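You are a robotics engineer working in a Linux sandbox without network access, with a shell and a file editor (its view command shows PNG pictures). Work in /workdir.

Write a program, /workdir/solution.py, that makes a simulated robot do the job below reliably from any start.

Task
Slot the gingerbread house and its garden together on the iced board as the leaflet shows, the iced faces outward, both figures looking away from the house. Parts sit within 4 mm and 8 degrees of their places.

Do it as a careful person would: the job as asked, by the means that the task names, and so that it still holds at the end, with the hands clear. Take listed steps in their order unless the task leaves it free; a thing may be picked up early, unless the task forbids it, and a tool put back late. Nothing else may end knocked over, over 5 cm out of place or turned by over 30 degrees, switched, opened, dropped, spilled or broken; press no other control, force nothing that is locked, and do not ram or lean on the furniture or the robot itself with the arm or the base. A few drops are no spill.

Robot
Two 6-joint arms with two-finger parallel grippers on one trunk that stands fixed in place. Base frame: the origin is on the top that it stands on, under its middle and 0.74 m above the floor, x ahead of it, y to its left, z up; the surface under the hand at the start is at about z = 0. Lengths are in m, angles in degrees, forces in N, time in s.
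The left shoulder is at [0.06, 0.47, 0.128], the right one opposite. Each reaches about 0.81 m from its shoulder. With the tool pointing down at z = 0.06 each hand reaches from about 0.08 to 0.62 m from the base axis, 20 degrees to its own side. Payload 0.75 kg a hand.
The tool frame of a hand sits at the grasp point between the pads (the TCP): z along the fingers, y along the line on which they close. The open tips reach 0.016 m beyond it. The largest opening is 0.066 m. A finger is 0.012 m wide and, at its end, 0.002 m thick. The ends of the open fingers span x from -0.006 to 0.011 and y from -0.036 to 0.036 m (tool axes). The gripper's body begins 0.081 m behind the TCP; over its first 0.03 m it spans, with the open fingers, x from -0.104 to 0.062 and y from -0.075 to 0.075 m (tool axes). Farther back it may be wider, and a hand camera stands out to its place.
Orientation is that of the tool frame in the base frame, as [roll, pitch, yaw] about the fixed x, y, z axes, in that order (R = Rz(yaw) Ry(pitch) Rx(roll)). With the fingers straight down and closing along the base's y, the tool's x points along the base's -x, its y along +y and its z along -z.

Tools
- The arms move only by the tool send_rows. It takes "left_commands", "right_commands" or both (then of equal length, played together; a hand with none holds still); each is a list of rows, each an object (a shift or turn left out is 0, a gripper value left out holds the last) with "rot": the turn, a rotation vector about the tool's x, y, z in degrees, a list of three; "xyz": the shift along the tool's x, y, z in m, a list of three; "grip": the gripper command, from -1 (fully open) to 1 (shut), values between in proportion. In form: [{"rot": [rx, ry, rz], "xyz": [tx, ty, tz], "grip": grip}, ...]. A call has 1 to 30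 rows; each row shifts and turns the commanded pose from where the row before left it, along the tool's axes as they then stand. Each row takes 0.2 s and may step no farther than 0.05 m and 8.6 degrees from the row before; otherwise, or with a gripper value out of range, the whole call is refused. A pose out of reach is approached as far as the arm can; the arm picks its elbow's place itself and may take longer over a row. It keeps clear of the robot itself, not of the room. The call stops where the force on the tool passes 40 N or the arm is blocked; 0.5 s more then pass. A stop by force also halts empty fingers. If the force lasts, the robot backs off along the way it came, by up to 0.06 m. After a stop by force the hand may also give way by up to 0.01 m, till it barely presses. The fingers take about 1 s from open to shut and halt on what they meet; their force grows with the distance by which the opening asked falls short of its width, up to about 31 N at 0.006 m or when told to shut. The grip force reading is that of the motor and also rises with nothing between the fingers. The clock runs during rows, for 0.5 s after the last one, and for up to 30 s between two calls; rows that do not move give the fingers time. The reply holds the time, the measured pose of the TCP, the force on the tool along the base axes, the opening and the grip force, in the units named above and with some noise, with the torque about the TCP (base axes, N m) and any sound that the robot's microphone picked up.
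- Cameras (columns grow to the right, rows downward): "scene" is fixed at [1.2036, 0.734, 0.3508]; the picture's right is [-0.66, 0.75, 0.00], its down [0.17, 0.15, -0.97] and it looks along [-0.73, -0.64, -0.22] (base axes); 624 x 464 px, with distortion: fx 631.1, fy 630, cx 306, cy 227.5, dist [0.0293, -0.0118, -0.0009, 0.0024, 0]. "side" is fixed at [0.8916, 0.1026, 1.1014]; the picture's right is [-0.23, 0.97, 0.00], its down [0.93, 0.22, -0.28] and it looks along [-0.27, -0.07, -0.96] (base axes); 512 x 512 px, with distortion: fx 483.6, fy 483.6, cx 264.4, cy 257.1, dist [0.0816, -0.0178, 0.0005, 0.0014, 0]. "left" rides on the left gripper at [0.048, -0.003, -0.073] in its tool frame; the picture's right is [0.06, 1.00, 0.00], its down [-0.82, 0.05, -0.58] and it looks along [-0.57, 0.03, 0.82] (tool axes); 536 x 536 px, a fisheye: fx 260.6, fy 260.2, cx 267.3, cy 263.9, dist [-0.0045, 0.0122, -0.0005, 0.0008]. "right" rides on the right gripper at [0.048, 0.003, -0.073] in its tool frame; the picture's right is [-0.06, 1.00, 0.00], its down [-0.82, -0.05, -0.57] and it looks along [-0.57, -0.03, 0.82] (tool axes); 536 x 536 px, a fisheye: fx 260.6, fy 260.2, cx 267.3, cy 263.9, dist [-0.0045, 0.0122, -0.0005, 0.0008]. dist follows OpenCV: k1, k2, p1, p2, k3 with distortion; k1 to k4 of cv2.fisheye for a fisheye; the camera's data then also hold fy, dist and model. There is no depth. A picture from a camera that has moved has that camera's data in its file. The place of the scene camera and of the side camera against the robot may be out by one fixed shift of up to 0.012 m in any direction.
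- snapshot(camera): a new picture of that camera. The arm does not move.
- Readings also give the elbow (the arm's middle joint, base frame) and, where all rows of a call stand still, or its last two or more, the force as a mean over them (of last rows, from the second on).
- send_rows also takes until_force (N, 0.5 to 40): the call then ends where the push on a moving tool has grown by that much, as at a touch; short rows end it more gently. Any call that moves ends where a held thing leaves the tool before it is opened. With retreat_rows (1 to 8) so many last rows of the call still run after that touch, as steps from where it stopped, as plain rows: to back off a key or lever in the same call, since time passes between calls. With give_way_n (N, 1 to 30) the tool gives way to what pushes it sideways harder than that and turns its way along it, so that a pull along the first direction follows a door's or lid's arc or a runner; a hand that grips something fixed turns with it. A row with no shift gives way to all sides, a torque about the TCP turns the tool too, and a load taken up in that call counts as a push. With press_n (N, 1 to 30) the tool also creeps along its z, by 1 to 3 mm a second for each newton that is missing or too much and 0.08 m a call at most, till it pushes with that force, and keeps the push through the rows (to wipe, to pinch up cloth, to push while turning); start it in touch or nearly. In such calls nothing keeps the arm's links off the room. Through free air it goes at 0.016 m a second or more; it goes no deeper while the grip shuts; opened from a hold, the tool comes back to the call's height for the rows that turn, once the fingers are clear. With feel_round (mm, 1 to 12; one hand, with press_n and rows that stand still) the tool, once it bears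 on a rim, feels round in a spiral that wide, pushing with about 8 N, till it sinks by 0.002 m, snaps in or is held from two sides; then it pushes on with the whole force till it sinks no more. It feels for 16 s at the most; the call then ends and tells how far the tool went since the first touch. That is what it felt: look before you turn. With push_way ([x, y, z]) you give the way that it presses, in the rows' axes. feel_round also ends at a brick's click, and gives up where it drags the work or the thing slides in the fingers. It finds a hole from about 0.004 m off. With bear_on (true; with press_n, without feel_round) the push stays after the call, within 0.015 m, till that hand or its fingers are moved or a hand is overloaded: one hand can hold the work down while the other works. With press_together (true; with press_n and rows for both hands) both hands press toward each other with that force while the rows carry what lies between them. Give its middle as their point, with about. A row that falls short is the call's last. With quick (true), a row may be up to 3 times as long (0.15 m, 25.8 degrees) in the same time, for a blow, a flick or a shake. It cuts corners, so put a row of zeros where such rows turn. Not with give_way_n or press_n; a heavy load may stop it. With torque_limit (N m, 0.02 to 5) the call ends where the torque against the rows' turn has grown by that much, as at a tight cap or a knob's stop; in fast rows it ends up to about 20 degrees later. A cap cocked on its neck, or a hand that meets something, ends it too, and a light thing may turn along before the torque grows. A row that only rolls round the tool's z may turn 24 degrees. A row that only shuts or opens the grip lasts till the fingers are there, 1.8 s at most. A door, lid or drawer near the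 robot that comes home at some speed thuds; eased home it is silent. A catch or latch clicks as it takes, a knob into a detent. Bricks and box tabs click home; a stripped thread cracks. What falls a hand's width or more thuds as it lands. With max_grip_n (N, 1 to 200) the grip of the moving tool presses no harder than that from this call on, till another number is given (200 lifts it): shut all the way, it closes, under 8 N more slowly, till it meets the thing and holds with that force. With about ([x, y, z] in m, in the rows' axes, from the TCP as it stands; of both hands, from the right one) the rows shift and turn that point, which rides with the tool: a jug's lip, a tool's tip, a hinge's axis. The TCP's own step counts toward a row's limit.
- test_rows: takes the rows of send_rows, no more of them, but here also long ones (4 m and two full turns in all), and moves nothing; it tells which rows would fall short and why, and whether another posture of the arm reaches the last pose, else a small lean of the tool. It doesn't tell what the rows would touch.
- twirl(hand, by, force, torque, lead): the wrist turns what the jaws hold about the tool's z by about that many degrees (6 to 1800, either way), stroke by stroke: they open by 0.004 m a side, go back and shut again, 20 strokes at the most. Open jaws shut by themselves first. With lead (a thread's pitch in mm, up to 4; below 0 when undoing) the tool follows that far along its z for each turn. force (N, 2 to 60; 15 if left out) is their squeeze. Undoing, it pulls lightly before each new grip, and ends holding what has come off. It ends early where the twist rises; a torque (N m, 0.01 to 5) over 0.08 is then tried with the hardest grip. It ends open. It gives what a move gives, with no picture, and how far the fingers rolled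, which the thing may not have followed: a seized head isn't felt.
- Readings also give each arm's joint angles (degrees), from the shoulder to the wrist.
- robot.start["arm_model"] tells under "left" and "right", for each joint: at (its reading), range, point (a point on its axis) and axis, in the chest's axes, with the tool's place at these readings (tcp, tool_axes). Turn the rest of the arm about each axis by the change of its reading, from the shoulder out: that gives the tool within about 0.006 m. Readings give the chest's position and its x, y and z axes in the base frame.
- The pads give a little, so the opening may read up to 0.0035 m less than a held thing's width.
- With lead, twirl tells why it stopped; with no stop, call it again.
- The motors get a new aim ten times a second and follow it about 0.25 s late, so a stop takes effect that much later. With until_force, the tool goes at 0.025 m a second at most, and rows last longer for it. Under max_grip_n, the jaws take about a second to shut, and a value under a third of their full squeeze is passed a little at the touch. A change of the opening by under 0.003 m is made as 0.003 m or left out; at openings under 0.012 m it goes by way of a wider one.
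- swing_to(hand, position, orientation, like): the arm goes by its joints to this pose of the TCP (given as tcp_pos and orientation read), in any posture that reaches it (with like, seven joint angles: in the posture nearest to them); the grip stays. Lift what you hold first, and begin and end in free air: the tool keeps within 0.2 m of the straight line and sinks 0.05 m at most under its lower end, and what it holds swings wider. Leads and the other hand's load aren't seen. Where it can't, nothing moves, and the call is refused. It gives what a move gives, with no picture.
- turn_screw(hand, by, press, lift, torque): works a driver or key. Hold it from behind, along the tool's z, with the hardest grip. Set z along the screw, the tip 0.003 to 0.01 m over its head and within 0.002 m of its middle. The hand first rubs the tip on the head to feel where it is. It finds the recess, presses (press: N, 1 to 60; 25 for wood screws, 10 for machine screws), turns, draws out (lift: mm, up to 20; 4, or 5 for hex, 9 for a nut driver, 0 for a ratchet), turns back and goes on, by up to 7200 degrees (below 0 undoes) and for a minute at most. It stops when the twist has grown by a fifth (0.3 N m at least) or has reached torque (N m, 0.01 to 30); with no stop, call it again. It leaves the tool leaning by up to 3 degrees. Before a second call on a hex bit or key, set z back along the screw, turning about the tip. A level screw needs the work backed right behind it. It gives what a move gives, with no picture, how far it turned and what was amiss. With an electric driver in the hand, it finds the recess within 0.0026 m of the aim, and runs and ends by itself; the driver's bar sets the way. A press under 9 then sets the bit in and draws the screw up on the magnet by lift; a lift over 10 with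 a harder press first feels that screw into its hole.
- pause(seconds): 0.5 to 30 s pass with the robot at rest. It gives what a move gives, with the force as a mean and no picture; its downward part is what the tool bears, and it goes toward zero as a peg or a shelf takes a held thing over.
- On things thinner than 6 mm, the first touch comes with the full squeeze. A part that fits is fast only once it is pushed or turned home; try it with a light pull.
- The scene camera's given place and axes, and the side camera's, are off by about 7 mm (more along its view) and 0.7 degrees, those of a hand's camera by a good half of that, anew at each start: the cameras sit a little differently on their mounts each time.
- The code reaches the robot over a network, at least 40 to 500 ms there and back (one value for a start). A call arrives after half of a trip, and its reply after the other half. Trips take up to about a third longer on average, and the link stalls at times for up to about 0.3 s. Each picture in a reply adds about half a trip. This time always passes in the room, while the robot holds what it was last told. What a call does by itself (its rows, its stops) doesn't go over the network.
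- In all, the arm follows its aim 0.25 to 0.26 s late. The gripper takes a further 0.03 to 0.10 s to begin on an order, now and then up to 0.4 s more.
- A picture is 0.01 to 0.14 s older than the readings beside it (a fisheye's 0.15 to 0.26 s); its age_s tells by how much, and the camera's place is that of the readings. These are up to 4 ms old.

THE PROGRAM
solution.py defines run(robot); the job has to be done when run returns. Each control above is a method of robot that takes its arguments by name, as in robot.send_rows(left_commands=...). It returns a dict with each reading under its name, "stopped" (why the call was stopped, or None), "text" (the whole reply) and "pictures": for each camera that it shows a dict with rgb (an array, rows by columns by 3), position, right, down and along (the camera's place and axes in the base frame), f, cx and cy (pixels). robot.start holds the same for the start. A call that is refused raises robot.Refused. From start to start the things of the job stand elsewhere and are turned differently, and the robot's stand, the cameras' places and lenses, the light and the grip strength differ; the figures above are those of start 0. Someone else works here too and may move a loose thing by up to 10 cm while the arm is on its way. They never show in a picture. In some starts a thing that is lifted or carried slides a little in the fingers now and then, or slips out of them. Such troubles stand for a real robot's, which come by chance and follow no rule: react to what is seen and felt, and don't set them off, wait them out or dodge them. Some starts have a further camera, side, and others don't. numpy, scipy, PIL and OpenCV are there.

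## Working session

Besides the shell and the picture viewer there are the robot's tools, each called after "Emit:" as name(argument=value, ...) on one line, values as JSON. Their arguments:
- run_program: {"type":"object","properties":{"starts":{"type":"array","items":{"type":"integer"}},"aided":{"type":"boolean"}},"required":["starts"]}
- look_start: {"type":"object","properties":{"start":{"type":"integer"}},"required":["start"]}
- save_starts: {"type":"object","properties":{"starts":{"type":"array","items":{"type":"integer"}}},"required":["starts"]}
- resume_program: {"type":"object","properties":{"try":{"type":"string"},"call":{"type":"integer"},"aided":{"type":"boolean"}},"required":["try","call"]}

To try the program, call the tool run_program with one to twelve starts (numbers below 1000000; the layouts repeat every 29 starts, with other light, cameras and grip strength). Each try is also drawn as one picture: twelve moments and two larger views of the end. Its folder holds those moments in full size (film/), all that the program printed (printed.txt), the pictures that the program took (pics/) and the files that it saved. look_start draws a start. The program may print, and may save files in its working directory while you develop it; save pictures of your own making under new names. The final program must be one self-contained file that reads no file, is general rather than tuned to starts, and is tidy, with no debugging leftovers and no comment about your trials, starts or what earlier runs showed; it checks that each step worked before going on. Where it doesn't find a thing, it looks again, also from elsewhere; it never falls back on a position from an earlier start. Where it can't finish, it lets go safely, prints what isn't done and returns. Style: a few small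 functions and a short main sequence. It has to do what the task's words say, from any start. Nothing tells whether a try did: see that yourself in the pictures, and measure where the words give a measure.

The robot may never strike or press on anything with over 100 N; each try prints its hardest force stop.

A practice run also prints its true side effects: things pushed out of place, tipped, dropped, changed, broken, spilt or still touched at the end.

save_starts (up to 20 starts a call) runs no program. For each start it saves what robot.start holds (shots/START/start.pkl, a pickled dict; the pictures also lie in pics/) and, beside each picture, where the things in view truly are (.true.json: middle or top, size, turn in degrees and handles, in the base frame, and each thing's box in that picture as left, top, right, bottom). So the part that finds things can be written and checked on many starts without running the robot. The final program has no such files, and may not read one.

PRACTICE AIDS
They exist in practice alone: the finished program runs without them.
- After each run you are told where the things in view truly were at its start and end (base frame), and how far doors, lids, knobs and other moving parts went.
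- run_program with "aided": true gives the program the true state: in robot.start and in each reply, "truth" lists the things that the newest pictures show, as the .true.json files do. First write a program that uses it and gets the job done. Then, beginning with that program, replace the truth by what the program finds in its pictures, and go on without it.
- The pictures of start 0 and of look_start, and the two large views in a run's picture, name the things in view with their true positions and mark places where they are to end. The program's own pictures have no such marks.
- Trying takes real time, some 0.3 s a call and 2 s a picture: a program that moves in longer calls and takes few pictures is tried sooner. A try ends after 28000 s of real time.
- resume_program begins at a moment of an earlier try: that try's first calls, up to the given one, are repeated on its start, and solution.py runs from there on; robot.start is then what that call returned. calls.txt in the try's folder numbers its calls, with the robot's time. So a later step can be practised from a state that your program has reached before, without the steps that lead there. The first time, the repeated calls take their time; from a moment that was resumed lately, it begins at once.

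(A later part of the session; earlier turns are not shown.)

```bash
cd /workdir; grep -B32 -m1 "TROUBLE the lollipop" runs/035_start79/log.txt | cut -c1-150;  grep -B26 -m1 "TROUBLE the lollipop" runs/035_start53/log.txt | cut -c1-150
```

```text
   look 200 r board:83/161 chimne:86/79 lollip:98/80 lollip:94/36
   look 201 l board:98/53 rrack:96/50 lollip:100/34
    review h 8.8 top 8.7 [-1.5  0.7] rot [-0.7 -1.3  0.2] inhand [5.3 3.2 -2.4 | 11.7 -12.6 -3.9]
      h 21.5 aside [-1.7  0.3] rot [10.5 -0.1  0. ]
   look 202 r board:77/166 chimne:83/79 lollip:96/105 lollip:94/36
   look 203 l board:88/68 rrack:96/26 lollip:97/34
    review h 22.2 top 22.6 [-1.8  0.2] rot [10.8 -0.5 -0.2] inhand [5.4 3.1 -2.6 | 11.8 -13.1 -4.1]
      h 13.9 aside [ 0.4 -0.7] rot [10.4 -0.7 -0.3]
      h 14.5 aside [-0.4 -1.8] rot [10.6 -0.1  0. ]
      h 14.7 aside [-0.2 -1.9] rot [10.7 -0.1  0.1]
      h 14.9 aside [-0.1 -1.8] rot [10.7 -0.1  0.1]
      h 13.9 aside [-1.8 -2.9] rot [11.7 -0.1  0.4]
      h 12.9 aside [-1.7 -5.6] rot [11.6 -0.2  0.8]
      h 10.5 aside [-0.3 -7.8] rot [11.7 -1.3  1.2]
      h 10.6 aside [ -1.5 -16.2] rot [11.6 -1.3  2. ]
      h 3.5 aside [  1.2 -22.7] rot [10.1 -2.2  2. ]
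    engage 12 [ 0. -2.] True
      h 7.1 aside [  0.3 -24.4] rot [0.2 0.3 0.1]
      h 7.0 aside [ -2.7 -24.6] rot [0.2 0.7 0.3]
      h 7.5 aside [ -3.5 -24.9] rot [0.  1.1 0.2]
   look 204 r board:83/164 chimne:87/79 lollip:96/81 lollip:97/36
   look 205 l board:93/47 rrack:97/45 lollip:100/35
    review h 7.5 top 7.5 [ -2.  -24.8] rot [-0.1 -0.6  1.2] inhand [5.7 3.4 -2.3 | 13.2 -13.8 -5.3]
      h 7.9 aside [ -1.7 -24.8] rot [-0.2  0.   0.3]
      h 7.3 aside [ -2.9 -24.6] rot [0.1 0.5 0.2]
      h 7.2 aside [ -3.1 -24.6] rot [0.2 0.4 0.2]
   look 206 r board:81/161 chimne:88/79 lollip:95/81 lollip:100/33
   look 207 l board:100/43 rrack:97/43 lollip:100/34
    review h 7.6 top 7.6 [ -2.1 -25.3] rot [-0.3 -0.8  1.2] inhand [5.8 3.7 -2.1 | 14.7 -14.3 -6.1]
   release w 16.8
   look 208 r board:78/164 lrack:100/15 chimne:89/79 !lollip:16/103 lollip:100/32 MISS lollipop 1
   look 209 l board:91/90 rrack:93/46 !lollip:13/96 MISS lollipop 2
TROUBLE the lollipop is not seen where it should be call 1123 confirm <let_go <carry_out <advance <fill <attempt
      h 22.7 aside [-9.1  3.4] rot [-11.2  -0.1  -0.3]
   look 216 r board:82/153 leafle:95/21 chimne:96/95 lollip:82/86
   look 217 l board:85/138 leafle:100/30 rrack:100/53 chimne:92/111 lollip:100/38 lollip:94/55
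    review h 23.3 top 23.7 [-7.2  2.6] rot [-13.1  -2.2   0.3] inhand [2.2 0.5 -3.0 | 2.4 -2.6 0.1]
      h 13.1 aside [ 0.3 -1.5] rot [-11.5  -0.8  -0.2]
      h 14.8 aside [ 1.2 -1.4] rot [-11.3  -0.6  -0.2]
      h 15.6 aside [ 0.7 -1.4] rot [-11.2  -0.4  -0.2]
      h 9.3 aside [ 0.  -0.5] rot [-10.8  -0.1  -0.3]
      h 9.4 aside [-0.1 -0.4] rot [-10.8  -0.   -0.2]
      h 3.9 aside [-3.2  7. ] rot [-11.1  -1.4  -1.9]
    engage 12 [0. 0.] True
      h 6.1 aside [-4.8  7.8] rot [-0.3  0.2 -0.2]
      h 5.3 aside [-7.7  7.4] rot [-0.5  0.7 -0.1]
      h 5.3 aside [-8.1  7.5] rot [-0.6  0.9 -0.1]
   look 218 r board:81/148 leafle:95/21 chimne:93/95 lollip:98/66
   look 219 l board:86/137 leafle:100/18 rrack:95/47 chimne:74/124 lollip:100/39 lollip:93/64
    review h 7.1 top 7.1 [-7.7  6.6] rot [-0.7  1.2  1. ] inhand [3.6 0.7 -3.9 | 3.3 -2.0 -0.1]
      h 6.9 aside [-6.4  7.5] rot [-0.1  0.   0. ]
      h 6.0 aside [-8.5  7.3] rot [-0.3  0.5 -0.2]
      h 6.1 aside [-8.7  7.1] rot [-0.4  0.5 -0.2]
   look 220 r board:80/151 leafle:90/21 !lrack:100/12 chimne:96/95 lollip:95/64
   look 221 l board:85/138 leafle:100/17 rrack:97/48 chimne:75/125 lollip:100/42 lollip:95/62
    review h 6.6 top 6.6 [-6.8  7.4] rot [ 0.2 -1.1 -0.4] inhand [4.1 0.8 -4.1 | 3.3 -3.5 -0.9]
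   release w 17.4
   look 222 r board:82/153 leafle:95/20 lrack:100/18 chimne:96/97 !lollip:46/89
   look 223 l board:81/160 leafle:97/45 rrack:98/54 chimne:91/105 !lollip:49/75 lollip:94/75
TROUBLE the lollipop is not seen where it should be call 1213 let_go <carry_out <advance <fill <attempt
```

```bash
cd /workdir && ls && wc -l src/*.py && cat build.sh && cat sol_dev.py
```

```text
__pycache__
an10.py
an15.py
an15b.py
an16.py
an16b.py
an20.py
an8.py
build.sh
cal0.py
core.py
dbg.py
dev.py
ed.py
ef.py
fake.py
fk.sh
lg.sh
pics
plot.py
rs.py
runs
shots
show.py
showt.py
sol_dev.py
sol_house.py
sol_res.py
sol_tab.py
solution.py
src
st.py
start0
t1.py
t10.py
t11.py
t12.py
t13.py
t14.py
t15.py
t16.py
t17.py
t18.py
t19.py
t2.py
t20.py
t21.py
t22.py
t23.py
t24.py
t25.py
t26.py
t27.py
t28.py
t29.py
t3.py
t30.py
t31.py
t32.py
t33.py
t34.py
t35.py
t36.py
t37.py
t38.py
t39.py
t4.py
t5.py
t6.py
t7.py
t8.py
t9.py
tr.py
vt.py
w
   190 src/p1_math.py
   198 src/p2_kit.py
   177 src/p3_belief.py
   306 src/p4_vision.py
   390 src/p5_plan.py
   142 src/p6_arm.py
   255 src/p7_job.py
   471 src/p8_work.py
    29 src/p9_main.py
  2158 total
#!/bin/sh
cd /workdir && cat src/p*.py > core.py
import sys; sys.path.insert(0,'/workdir')
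from dbg import *
def run(robot):
    try: core.run(robot)
    finally: finish()
```

```bash
cd /workdir && cat src/p8_work.py
```

```text
# ---------------------------------------------------------------- handling

# Where a part is tried again after it missed its opening, in mm beside the place where that is seen.
SCATTER = np.array([(0, 0), (0, 0), (0, 1), (0, -1), (1.5, 0), (-1.5, 0), (0, 2), (0, -2), (2.5, 1), (-2.5, -1)])


class Handler(Bench):
    """Takes parts, fits them, and shifts the board and the racks."""

    def widest(self, arm, tool, width, ignore):
        """The widest opening that leaves the fingers room at a pose."""
        openings = np.minimum(width + np.array([24, 19, 14, 10, 7, 5]) * MM, 0.066)
        q = np.array([arm.posture(tool), arm.posture(tool @ blend(np.eye(4), BACK, 0.5))])
        gaps = [self.room.space(*arm.spheres(q, opening), ignore).min() for opening in openings]
        return openings[np.argmax(np.minimum(np.array(gaps) + 1 * MM, (openings - width) / 2) + 0.05 * openings)]

    def spread(self, arm, opening):
        """Opens the fingers where they have room."""
        if self.room.space(*arm.spheres(arm.state()[0], max(opening, arm.opening))).min() < 10 * MM:
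            self.retire(arm)
        arm.set_opening(opening)

    def grip(self, arm, thing, grasp, width):
        """Closes the fingers on a thing after a last look at it."""
        before, opening = thing.pose(), arm.opening
        self.go(arm, arm.posture(before @ grasp @ BACK))
        self.confirm([self.head(thing)], arm)
        if np.dot(gap(before @ grasp, thing.pose() @ grasp), (1, 0.03)) > 8 * MM:
            raise Trouble(f"the {thing.kind} has moved")
        tool = thing.pose() @ grasp
        arm.settle(tool @ BACK, tolerance=1.5 * MM)
        arm.glide(tool @ blend(np.eye(4), BACK, 0.25))
        arm.settle(tool @ blend(np.eye(4), BACK, 0.25))
        arm.settle(tool, tolerance=0.7 * MM)
        for force in (0.7, 1.5):
            if width > 10 * MM and (inverse(tool) @ arm.pose())[2, 3] < -1.5 * MM:
                arm.step(tool, np.zeros(3), force * tool[:3, 2])
        arm.squeeze(12 if thing.kind == "lollipop" else 32 if width < 10 * MM or thing in self.bases else 20)
        if not max(width - 4.5 * MM, EMPTY) < arm.opening < width + 2 * MM:
            self.release(arm, opening)
            raise Missing(thing)

    def release(self, arm, opening, share=1.):
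        arm.relax()
        arm.set_opening(opening)
        arm.glide(arm.pose() @ blend(np.eye(4), BACK, share))

    def take(self, plan):
        """Grips a part and lifts it, along its joint if it sticks in that."""
        arm, part, before = plan.arm, plan.part, plan.part.pose()
        tool = before @ plan.roll @ plan.grasp
        self.retire(arm.partner)
        self.spread(arm, self.widest(arm, tool, plan.width, (part,)))
        self.watch(arm, part, near=arm.posture(tool @ BACK))
        if not self.confirm([part], arm) and not any(self.confirm([part], arm) for _ in self.views(arm, part, 2)):
            raise Missing(part)
        if np.dot(gap(before, part.pose()), (1, 0.03)) > 8 * MM:
            raise Trouble(f"the {part.kind} has moved")
        self.grip(arm, part, plan.roll @ plan.grasp, plan.width)
        part.local, plan.roll = part.local @ plan.roll, np.eye(4)
        self.attach(plan)
        lift = EZ * 24 * MM
        if gap(part.pose(), plan.place())[0] < 0.04:
            lift = plan.axis() * max(plan.joint.top + 16 * MM - plan.offset()[0], 10 * MM)
        arm.glide(shift(lift) @ arm.pose())

    def attach(self, plan):
        """The closed fingers square the part up; where it lies between them is less sure."""
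        arm, part = plan.arm, plan.part
        slip = to_twist(inverse(arm.pose()) @ part.pose() @ plan.grasp) * (1, 0, 1, 0, 1, 0)
        part.put(arm, from_twist(slip) @ inverse(plan.grasp), np.zeros(6))
        part.apart = part.wobbly
        self.doubt_grasp(plan, 1)

    def doubt_grasp(self, plan, scale):
        doubt = sigmas(1.2, 0.25, 1.2, 0.3, 2.5, 0.3) if plan.width < 10 * MM else sigmas(1.2, 0.4, 1.2, 2, 4, 2)
        spread = adjoint(inverse(plan.part.local)) * doubt * scale
        self.belief.covariance[np.ix_(plan.part.block, plan.part.block)] += spread @ spread.T

    def inspect(self, plan):
        """Both cameras see how the part lies in the fingers and where its base is; tells whether both showed."""
        if plan.arm.opening < EMPTY:
            raise Missing(plan.part)
        return self.confirm([plan.base or plan.part, plan.part], plan.arm.partner, plan.arm)

    def bring(self, plan):
        """Holds the part over its place, with the other hand's camera on it."""
        arm, hover, eyes = plan.arm, plan.hand(plan.joint.top + HOVER, plan.tip), []
        hover = shift(EZ * 0.014 + unit((arm.shoulder - hover[:3, 3]) * (1, 1, 0)) * 0.005) @ hover
        postures = [arm.posture(tool) for tool in (hover, plan.hand(0), plan.hand(0) @ BACK)]
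        self.go(arm, postures[0])
        for part in self.carriers(plan):
            self.belief.loosen(part.block, sigmas(0.4, 0.4, 0, 0.7, 0.3, 0.5))
        for _ in range(3):
            try:
                self.watch(arm.partner, plan.part, hover @ plan.part.local, postures, avoid=eyes)
            except Barred:
                self.retire(arm.partner)
            eyes.append(arm.partner.camera()[:3, 3])
            if self.inspect(plan):
                return

    def carriers(self, plan):
        """The fitted parts into which the part will lock, each with the spot on the board where it does."""
        if plan.base is not self.board or plan.part.wobbly:
            return {}
        spots = apply(plan.local, plan.joint.ends + plan.joint.own_axes[2] * plan.joint.top * 0.7)
        return {part: spot for spot in spots for part in self.things
                if part.place is not None and part.distance(part.place, spot[None])[0] < 5 * MM}

    def leeway(self, plan):
        """How far these carriers stand aside of their own places, in mm."""
        moves = [apply(part.local @ inverse(part.place), spot) - spot for part, spot in self.carriers(plan).items()]
        return plan.joint.own_axes[:2] @ (np.mean(moves, 0) @ plan.local[:3, :3]) / MM if moves else np.zeros(2)

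    def engage(self, plan, level, aside):
        """Lowers the part to where edges meet and tells whether it passes; a tipped foot is slid into its opening."""
        arm, tip, spot = plan.arm, plan.tip, apply(plan.part.local, plan.joint.foot)
        aside = aside + (0, np.sign(tip) * plan.joint.half / MM / 2)
        while plan.offset(tip)[0] > level + 15 * MM:
            height = plan.offset(tip)[0]
            arm.step(plan.hand(max(height - 12 * MM, level + 10 * MM), tip, aside), spot)
            if plan.offset(tip)[0] > height - 2 * MM:
                return False
        arm.settle(plan.hand(level + 4 * MM, tip, aside), spot)
        arm.step(plan.hand(level - 5 * MM, tip, aside), spot)
        for force in (0.4, 0.8, 1.2) if tip else (0,):
            if plan.offset(tip)[0] > level - 3 * MM:
                push = -np.sign(tip) * force * plan.place()[:3, 1]
                arm.step(arm.pose(), spot, push)
                arm.step(arm.pose(), spot, push - 3 * plan.axis())
        return plan.offset(tip)[0] < level - 3 * MM

    def press_home(self, plan):
        """Sets the engaged part upright and lowers it as long as it follows."""
        arm, spot = plan.arm, apply(plan.part.local, plan.joint.foot)
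        height, aside = plan.offset(plan.tip)
        if plan.tip:
            arm.glide(plan.hand(height - 1 * MM, 0, aside), pace=4 * MM)
        for _ in range(9):
            height, aside = plan.offset()
            arm.step(plan.hand(max(height - 8 * MM, -4 * MM), 0, aside), spot)
            if not 1 * MM < plan.offset()[0] < height - 2.5 * MM:
                break

    def review(self, plan, bend=0.):
        """Looks again after a touch, which may have shifted the part in the fingers and its base, and may bend the hand."""
        self.doubt_grasp(plan, 0.7)
        self.belief.loosen(plan.part.block, FREE_DOUBT * bend)
        if plan.base:
            self.belief.loosen(plan.base.block, FLAT_DOUBT * 2)
        self.inspect(plan)

    def fit(self, plan):
        """Takes the part through its joint until it is seen to sit; after a miss it is lifted a little."""
        levels, jammed = plan.joint.levels, False
        for scatter in SCATTER:
            if all(self.engage(plan, level, scatter + plan.joint.middle + self.leeway(plan)) for level in levels):
                self.press_home(plan)
            plan.arm.relax()
            self.review(plan, 1.5)
            height = plan.highest()
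            levels = plan.joint.levels[plan.joint.levels < height + 4 * MM]
            if len(levels):
                if plan.width < 10 * MM:
                    self.attach(plan)
                plan.arm.glide(plan.hand(max(levels[0], height) + 10 * MM, plan.tip, plan.offset(plan.tip)[1]))
                self.review(plan)
            elif height < 4 * MM or jammed:
                return
            jammed = not len(levels)
        raise Trouble(f"the {plan.part.kind} does not go into its place")

    def let_go(self, plan):
        """Releases the part and sees where it comes to rest."""
        arm, part = plan.arm, plan.part
        opening = self.widest(arm, arm.pose(), plan.width, (part,))
        part.put(None, plan.joint.pose(plan.place(), 0, 0, plan.offset()[1]) if plan.highest() < 6 * MM else part.pose(), FREE_DOUBT)
        self.lodge(part)
        self.release(arm, opening)
        if plan.base:
            self.belief.loosen(plan.base.block, FLAT_DOUBT * 2)
        if not self.confirm([part], arm.partner, arm):
            raise Missing(part)

    def carry_out(self, plan):
        if plan.part.parent is not plan.arm:
            self.take(plan)
        self.bring(plan)
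        self.fit(plan)
        self.let_go(plan)

    def drag(self, arm, thing, grasp, states):
        """Draws a pinched thing through states and sees how far it has twisted in the fingers."""
        hold = inverse(thing.pose()) @ arm.pose()
        hold[2] = grasp[2]
        hold = aimed(hold[:3, 3], hold[:3, 2], hold[:3, 1] * (1, 1, 0))
        arm.glide(*[flat_pose(thing, state) @ hold for state in states], pace=8 * MM)
        thing.put(None, flat_pose(thing, flat_state(arm.pose() @ inverse(hold))), sigmas(2, 2, 0.3, 0.05, 0.05, 0.3))
        swing = adjoint(shift(hold[:3, 3]))[:, 5] * 5 * DEG
        self.belief.covariance[np.ix_(thing.block, thing.block)] += np.outer(swing, swing)
        self.lies_flat(arm, thing)

    def lies_flat(self, arm, thing):
        """Looks at a dragged thing with a hand that may be bent by its load."""
        self.belief.loosen(arm.block[18:], 3 * arm.SLACK)
        self.belief.loosen(thing.block, FLAT_DOUBT * 2)
        return thing in self.look(arm)[1] or sum(each.edges_seen for each in self.sight.family(thing)) < 40

    def unhook(self, arm, thing, grasp, width):
        """Squares the finger to its slot, where it would stay wedged if twisted, and lifts it out."""
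        for _ in range(3):
            for _ in range(3):
                if gap(thing.pose() @ grasp, arm.pose())[1] > 3 * DEG:
                    arm.glide(thing.pose() @ grasp)
                    self.lies_flat(arm, thing)
            low = arm.pose()
            self.release(arm, width + 4.5 * MM, 0.5)
            if self.lies_flat(arm, thing):
                arm.glide(low @ BACK)
                return
            arm.glide(low)
            self.lies_flat(arm, thing)
        self.release(arm, width + 2 * MM)
        raise Missing(thing)

    def stroke(self, thing, path):
        """Pinches the board or a rack and draws it along a path as far as that grip reaches."""
        arm, grasp, width, count = plan_stroke(self.room, [arm for arm in self.arms if not self.load(arm)], thing, path)
        self.retire(arm.partner)
        self.spread(arm, width + 4.5 * MM)
        self.grip(arm, thing, grasp, width)
        try:
            for states in np.split(path[1:count], range(2, count - 2, 4)):
                self.drag(arm, thing, grasp, states)
            lag = path[count - 1] - flat_state(thing.pose())
            lag[2] = wrap(lag[2] / SWING) * SWING
            self.drag(arm, thing, grasp, [path[count - 1] + np.clip(lag, -10 * MM, 10 * MM)])
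        finally:
            self.unhook(arm, thing, grasp, width)


# ---------------------------------------------------------------- the job

GOOD, FAIR, POOR = 1.8, 2.9, 4.5

# The yaw of the board that suits each kind of part and those that follow it.
WISHED_YAWS = {"wall": 180, "door": 180, "door gable": 180, "window gable": 180, "roof": 165, "chimney": 150,
               "lower tree": 135, "upper tree": 135, "lollipop": 195, "snowman": 210, "man": 210, "fence": 210}

# Parts that carry no others, so that they can be set right at the end.
TOPMOST = ("chimney", "upper tree", "lollipop", "snowman", "man", "fence")


def misfit(part, place):
    """How far a part lies from a place, as a share of what is allowed; a lollipop may lean in its hole."""
    middle, pose = part.bounds()[0], part.pose()
    if part.kind == "lollipop":
        return np.linalg.norm((pose[:3, 3] - place[:3, 3]) / MM / (8.5, 8.5, 4))
    move = (apply(pose, middle) - apply(place, middle)) / MM
    move[2] = max(move[2], move[2] / 2)
    angle = min(gap(place @ at(yaw=yaw), pose)[1] for yaw in JOINTS[part.kind].turns)
    return max(np.linalg.norm(move) / (2.4 if part.wobbly else 4), angle / DEG / 7)


class Builder(Handler):
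    """Decides how each step of the leaflet is done, and checks the result."""

    def __init__(self, robot):
        super().__init__(robot)
        self.rack_home, self.flaws = None, []

    def best_plan(self, parts, joint, base, places):
        return min((plan_move(self.room, arm, part, joint, base, places) for part in parts
                    for arm in self.arms if self.load(arm) in (part, None) and part.parent is not arm.partner),
                   key=lambda plan: plan.cost, default=Plan(np.inf))

    def direct_plan(self, parts, place):
        return self.best_plan(parts, JOINTS[parts[0].kind], self.board, [place])

    def best_state(self, parts, place):
        """The cost of placing a part, and the state of the board for which it is least; long turns cost extra."""
        now, side, best = self.board.local, np.sign(parts[0].pose()[1, 3]), (np.inf, None)
        options = [(0.4 * abs(wrap((yaw - WISHED_YAWS[parts[0].kind]) * DEG)) + 0.4 * abs(wrap(yaw * DEG - heading(now)))
                    + 0.3 * (y == 0), y, yaw) for yaw in range(0, 360, 15) for y in (0, 90 * side)]
        for extra, y, yaw in sorted(options)[:32]:
            if best[0] > GOOD + extra - 0.3:
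                state = free_state(self.room, 400, y, yaw)
                self.board.local = flat_pose(self.board, state)
                best = min(best, (self.direct_plan(parts, place).cost + extra, state), key=lambda entry: entry[0])
        self.board.local = now
        return best

    def stopovers(self, part):
        """Free places where a part can be set down to be taken anew: its joint, the base and the pose on that."""
        if part.kind == "lollipop":
            options = [(LAYING, None, at(x, y, 10, yaw, pitch=81)) for yaw in (180, 135, 225)
                       for y in (500, 430, 360, 290, 220) for x in (440, 370, 300, 250)]
        else:
            options = [(RACK_JOINTS[part.kind], self.racks[arm], local @ at(yaw=yaw)) for arm in self.arms
                       for local in RACK_SLOTS[arm.name].get(part.kind, ()) for yaw in (0, 180)]
        rows = part.spheres()
        return [(joint, base, local) for joint, base, local in options
                if self.room.space(apply(base.pose() @ local if base else local, rows[:, :3]),
                                   rows[:, 3], (part, base), table=False).min() > (4 if base else 22) * MM]

    def detour(self, parts, place):
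        """The cost of going by way of a stopover, and the plan that leads there."""
        best = np.inf, None
        for part in parts:
            stands = part.parent, part.local
            for joint, base, local in self.stopovers(part):
                if best[0] > FAIR + 0.5:
                    plan = self.best_plan([part], joint, base, [local])
                    if plan.cost < best[0]:
                        part.parent, part.local = base, local
                        onward = min(self.direct_plan([part], place).cost, self.best_state([part], place)[0])
                        best = min(best, (plan.cost + onward, plan), key=lambda entry: entry[0])
                        part.parent, part.local = stands
        return best

    def make_room(self, parts):
        """Draws the left rack a little way from its spot, if that makes one of the parts much easier to take."""
        rack = self.racks[self.left]
        now, rim = rack.local, apply(rack.shape[0].frame, rack.shape[0].edges[::4, 0])
        self.rack_home = flat_state(now) if self.rack_home is None else self.rack_home
        states = [flat_state(now)] + [self.rack_home + apply(at(yaw=way), EX * 0.037) for way in range(0, 360, 45)]
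        costs = np.full(len(states), np.inf)
        for k, state in enumerate(states):
            rack.local = flat_pose(rack, state)
            if not k or self.room.space(apply(rack.local, rim), 0., self.sight.family(rack) + self.lollipops, False).min() > 4 * MM:
                costs[k] = min((self.best_plan([part], LAYING, None, [part.pose()]).cost
                                for part in parts if part.parent in (None, rack)), default=np.inf)
        rack.local = now
        if costs.min() + 1.2 < costs[0]:
            with contextlib.suppress(Barred):
                self.stroke(rack, between(states[0], states[costs.argmin()], 0.012))
                return True
        return False

    def advance(self, parts, place):
        """Brings a part to its place; where that is awkward, something is shifted first or the part is taken anew."""
        plan = self.direct_plan(parts, place)
        if plan.cost > (POOR if parts[0].parent is self.board else GOOD):
            cost, state = self.best_state(parts, place)
            if min(cost, plan.cost) > FAIR:
                if self.make_room(parts):
                    return
                around, stopover = self.detour(parts, place)
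                if around + 1 < min(cost, plan.cost):
                    return self.carry_out(stopover)
            for _ in range(8 if cost < plan.cost - 0.3 else 0):
                self.stroke(self.board, board_path(self.room, flat_state(self.board.pose()), state))
                plan = self.direct_plan(parts, place)
                left_over = np.dot(gap(self.board.pose(), flat_pose(self.board, state)), (1, SWING))
                if left_over < (50 if plan.cost < cost + 0.3 else 15) * MM:
                    break
        if np.isinf(plan.cost):
            raise Trouble(f"no way to bring the {parts[0].kind} to its place")
        self.carry_out(plan)

    def loose_parts(self, kind, place):
        """The parts that could go to a place: only the one in a hand or at that place, if there is one."""
        parts = [part for part in self.things if part.kind == kind and part.place is None]
        known = [part for part in parts if part.local is not NOWHERE]
        if not known:
            raise Missing(parts[0])
        return [part for part in known if part.parent in self.arms
                or gap(part.pose(), self.board.pose() @ place)[0] < 0.04] or known

    def accept(self, kind, place):
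        """Counts a part as fitted if it was seen to sit in its place."""
        for part in self.loose_parts(kind, place):
            if part.parent is self.board and misfit(part, self.board.pose() @ place) <= 1:
                part.place = min((place @ at(yaw=yaw) for yaw in JOINTS[kind].turns), key=lambda pose: gap(pose, part.local)[1])
                part.put(self.board, part.local if part.wobbly else blend(part.place, part.local, 0.5), SEATED)
                part.apart = part.wobbly
                return True
        return False

    def fill(self, kind, place):
        """Works on a step of the leaflet and tells whether it is done."""
        for thing in (*self.bases, self.leaflet):
            if thing.misses > 3:
                self.find(thing)
        if self.accept(kind, place):
            return True
        for part in self.loose_parts(kind, place):
            if kind == "lollipop" and part.parent not in (self.board, *self.arms):
                self.study(part)
        self.advance(self.loose_parts(kind, place), place)
        return self.accept(kind, place)

    def undone(self):
        return [(kind, place) for kind, place in STEPS if not any(
            part.kind == kind and part.place is not None and gap(part.place, place)[0] < 1 * MM for part in self.things)]

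    def search(self, thing):
        """Finds a thing anew; of a part that is nowhere to be seen, the old pose is given up."""
        if not self.find(thing) and thing not in (*self.bases, self.leaflet) and thing.parent not in self.arms:
            thing.put(None, NOWHERE, FREE_DOUBT)

    def measure(self, parts):
        """Matches each of the fitted parts by itself, from several sides; gives those that were seen."""
        seen, eyes = set(), []
        for target in (self.board, max(parts, key=lambda part: part.local[2, 3])):
            for arm in self.arms:
                with contextlib.suppress(Barred):
                    self.watch(arm, target, avoid=eyes)
                    seen |= self.look(arm)[1]
                    eyes.append(arm.camera()[:3, 3])
        for part in parts:
            for arm in self.arms:
                if part not in seen or misfit(part, self.board.pose() @ part.place) > 1:
                    seen = seen.union(*[self.look(arm)[1] for _ in self.views(arm, part, 1)])
        return seen

    def audit(self):
        """Checks the whole work; parts that are out of place count as loose again or, if they carry others, as flaws."""
        parts, self.flaws = [part for part in self.things if part.place is not None], []
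        for part in parts:
            self.belief.loosen(part.block, FREE_DOUBT * (3 if part.wobbly else 1.5))
            part.apart, part.misses = True, 0
        seen = self.measure(parts)
        for part in parts:
            absent, part.apart = part not in seen and part.misses > 0, part.wobbly
            if absent or misfit(part, self.board.pose() @ part.place) > 1:
                if part.kind not in TOPMOST:
                    self.flaws.append(part.kind)
                    continue
                self.lodge(part)
                if absent:
                    self.search(part)
        return True

    def recover(self, trouble):
        """Frees the hands and searches for whatever was lost or missed."""
        wanted = [trouble.thing] if isinstance(trouble, Missing) else []
        self.left.wait()
        for arm in self.arms:
            part = self.load(arm)
            if part and arm.opening < EMPTY:
                part.put(None, shift(part.pose()[:3, 3] * (1, 1, 0)) @ fallen_postures(part)[0], FREE_DOUBT * 4)
                wanted = [part]
            self.back_off(arm)
        for thing in wanted:
            self.search(thing)

    def finish(self):
        """Sets down whatever is still held and takes the hands clear."""
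        for part in filter(None, map(self.load, self.arms)):
            plan = min((self.best_plan([part], joint, base, [local]) for joint, base, local in self.stopovers(part)),
                       key=lambda plan: plan.cost, default=Plan(np.inf))
            if np.isfinite(plan.cost):
                self.carry_out(plan)
            else:
                self.lower(part.parent)
        for arm in self.arms:
            self.retire(arm)
        return True

    def lower(self, arm):
        """Takes a hand straight down to whatever is under it and lets go there."""
        part, drops = self.load(arm), np.arange(0, 0.3, 0.002)
        q = joint_angles(arm.shoulder, np.array([shift(-EZ * drop) @ arm.pose() for drop in drops]))
        free = within_limits(q) & (self.room.clearance(arm, np.nan_to_num(q))[:, 0] > 3 * MM)
        arm.glide(shift(-EZ * drops[max(np.argmin(free) - 1, 0)]) @ arm.pose())
        self.lodge(part)
        self.release(arm, min(arm.opening + 12 * MM, 0.066))
```

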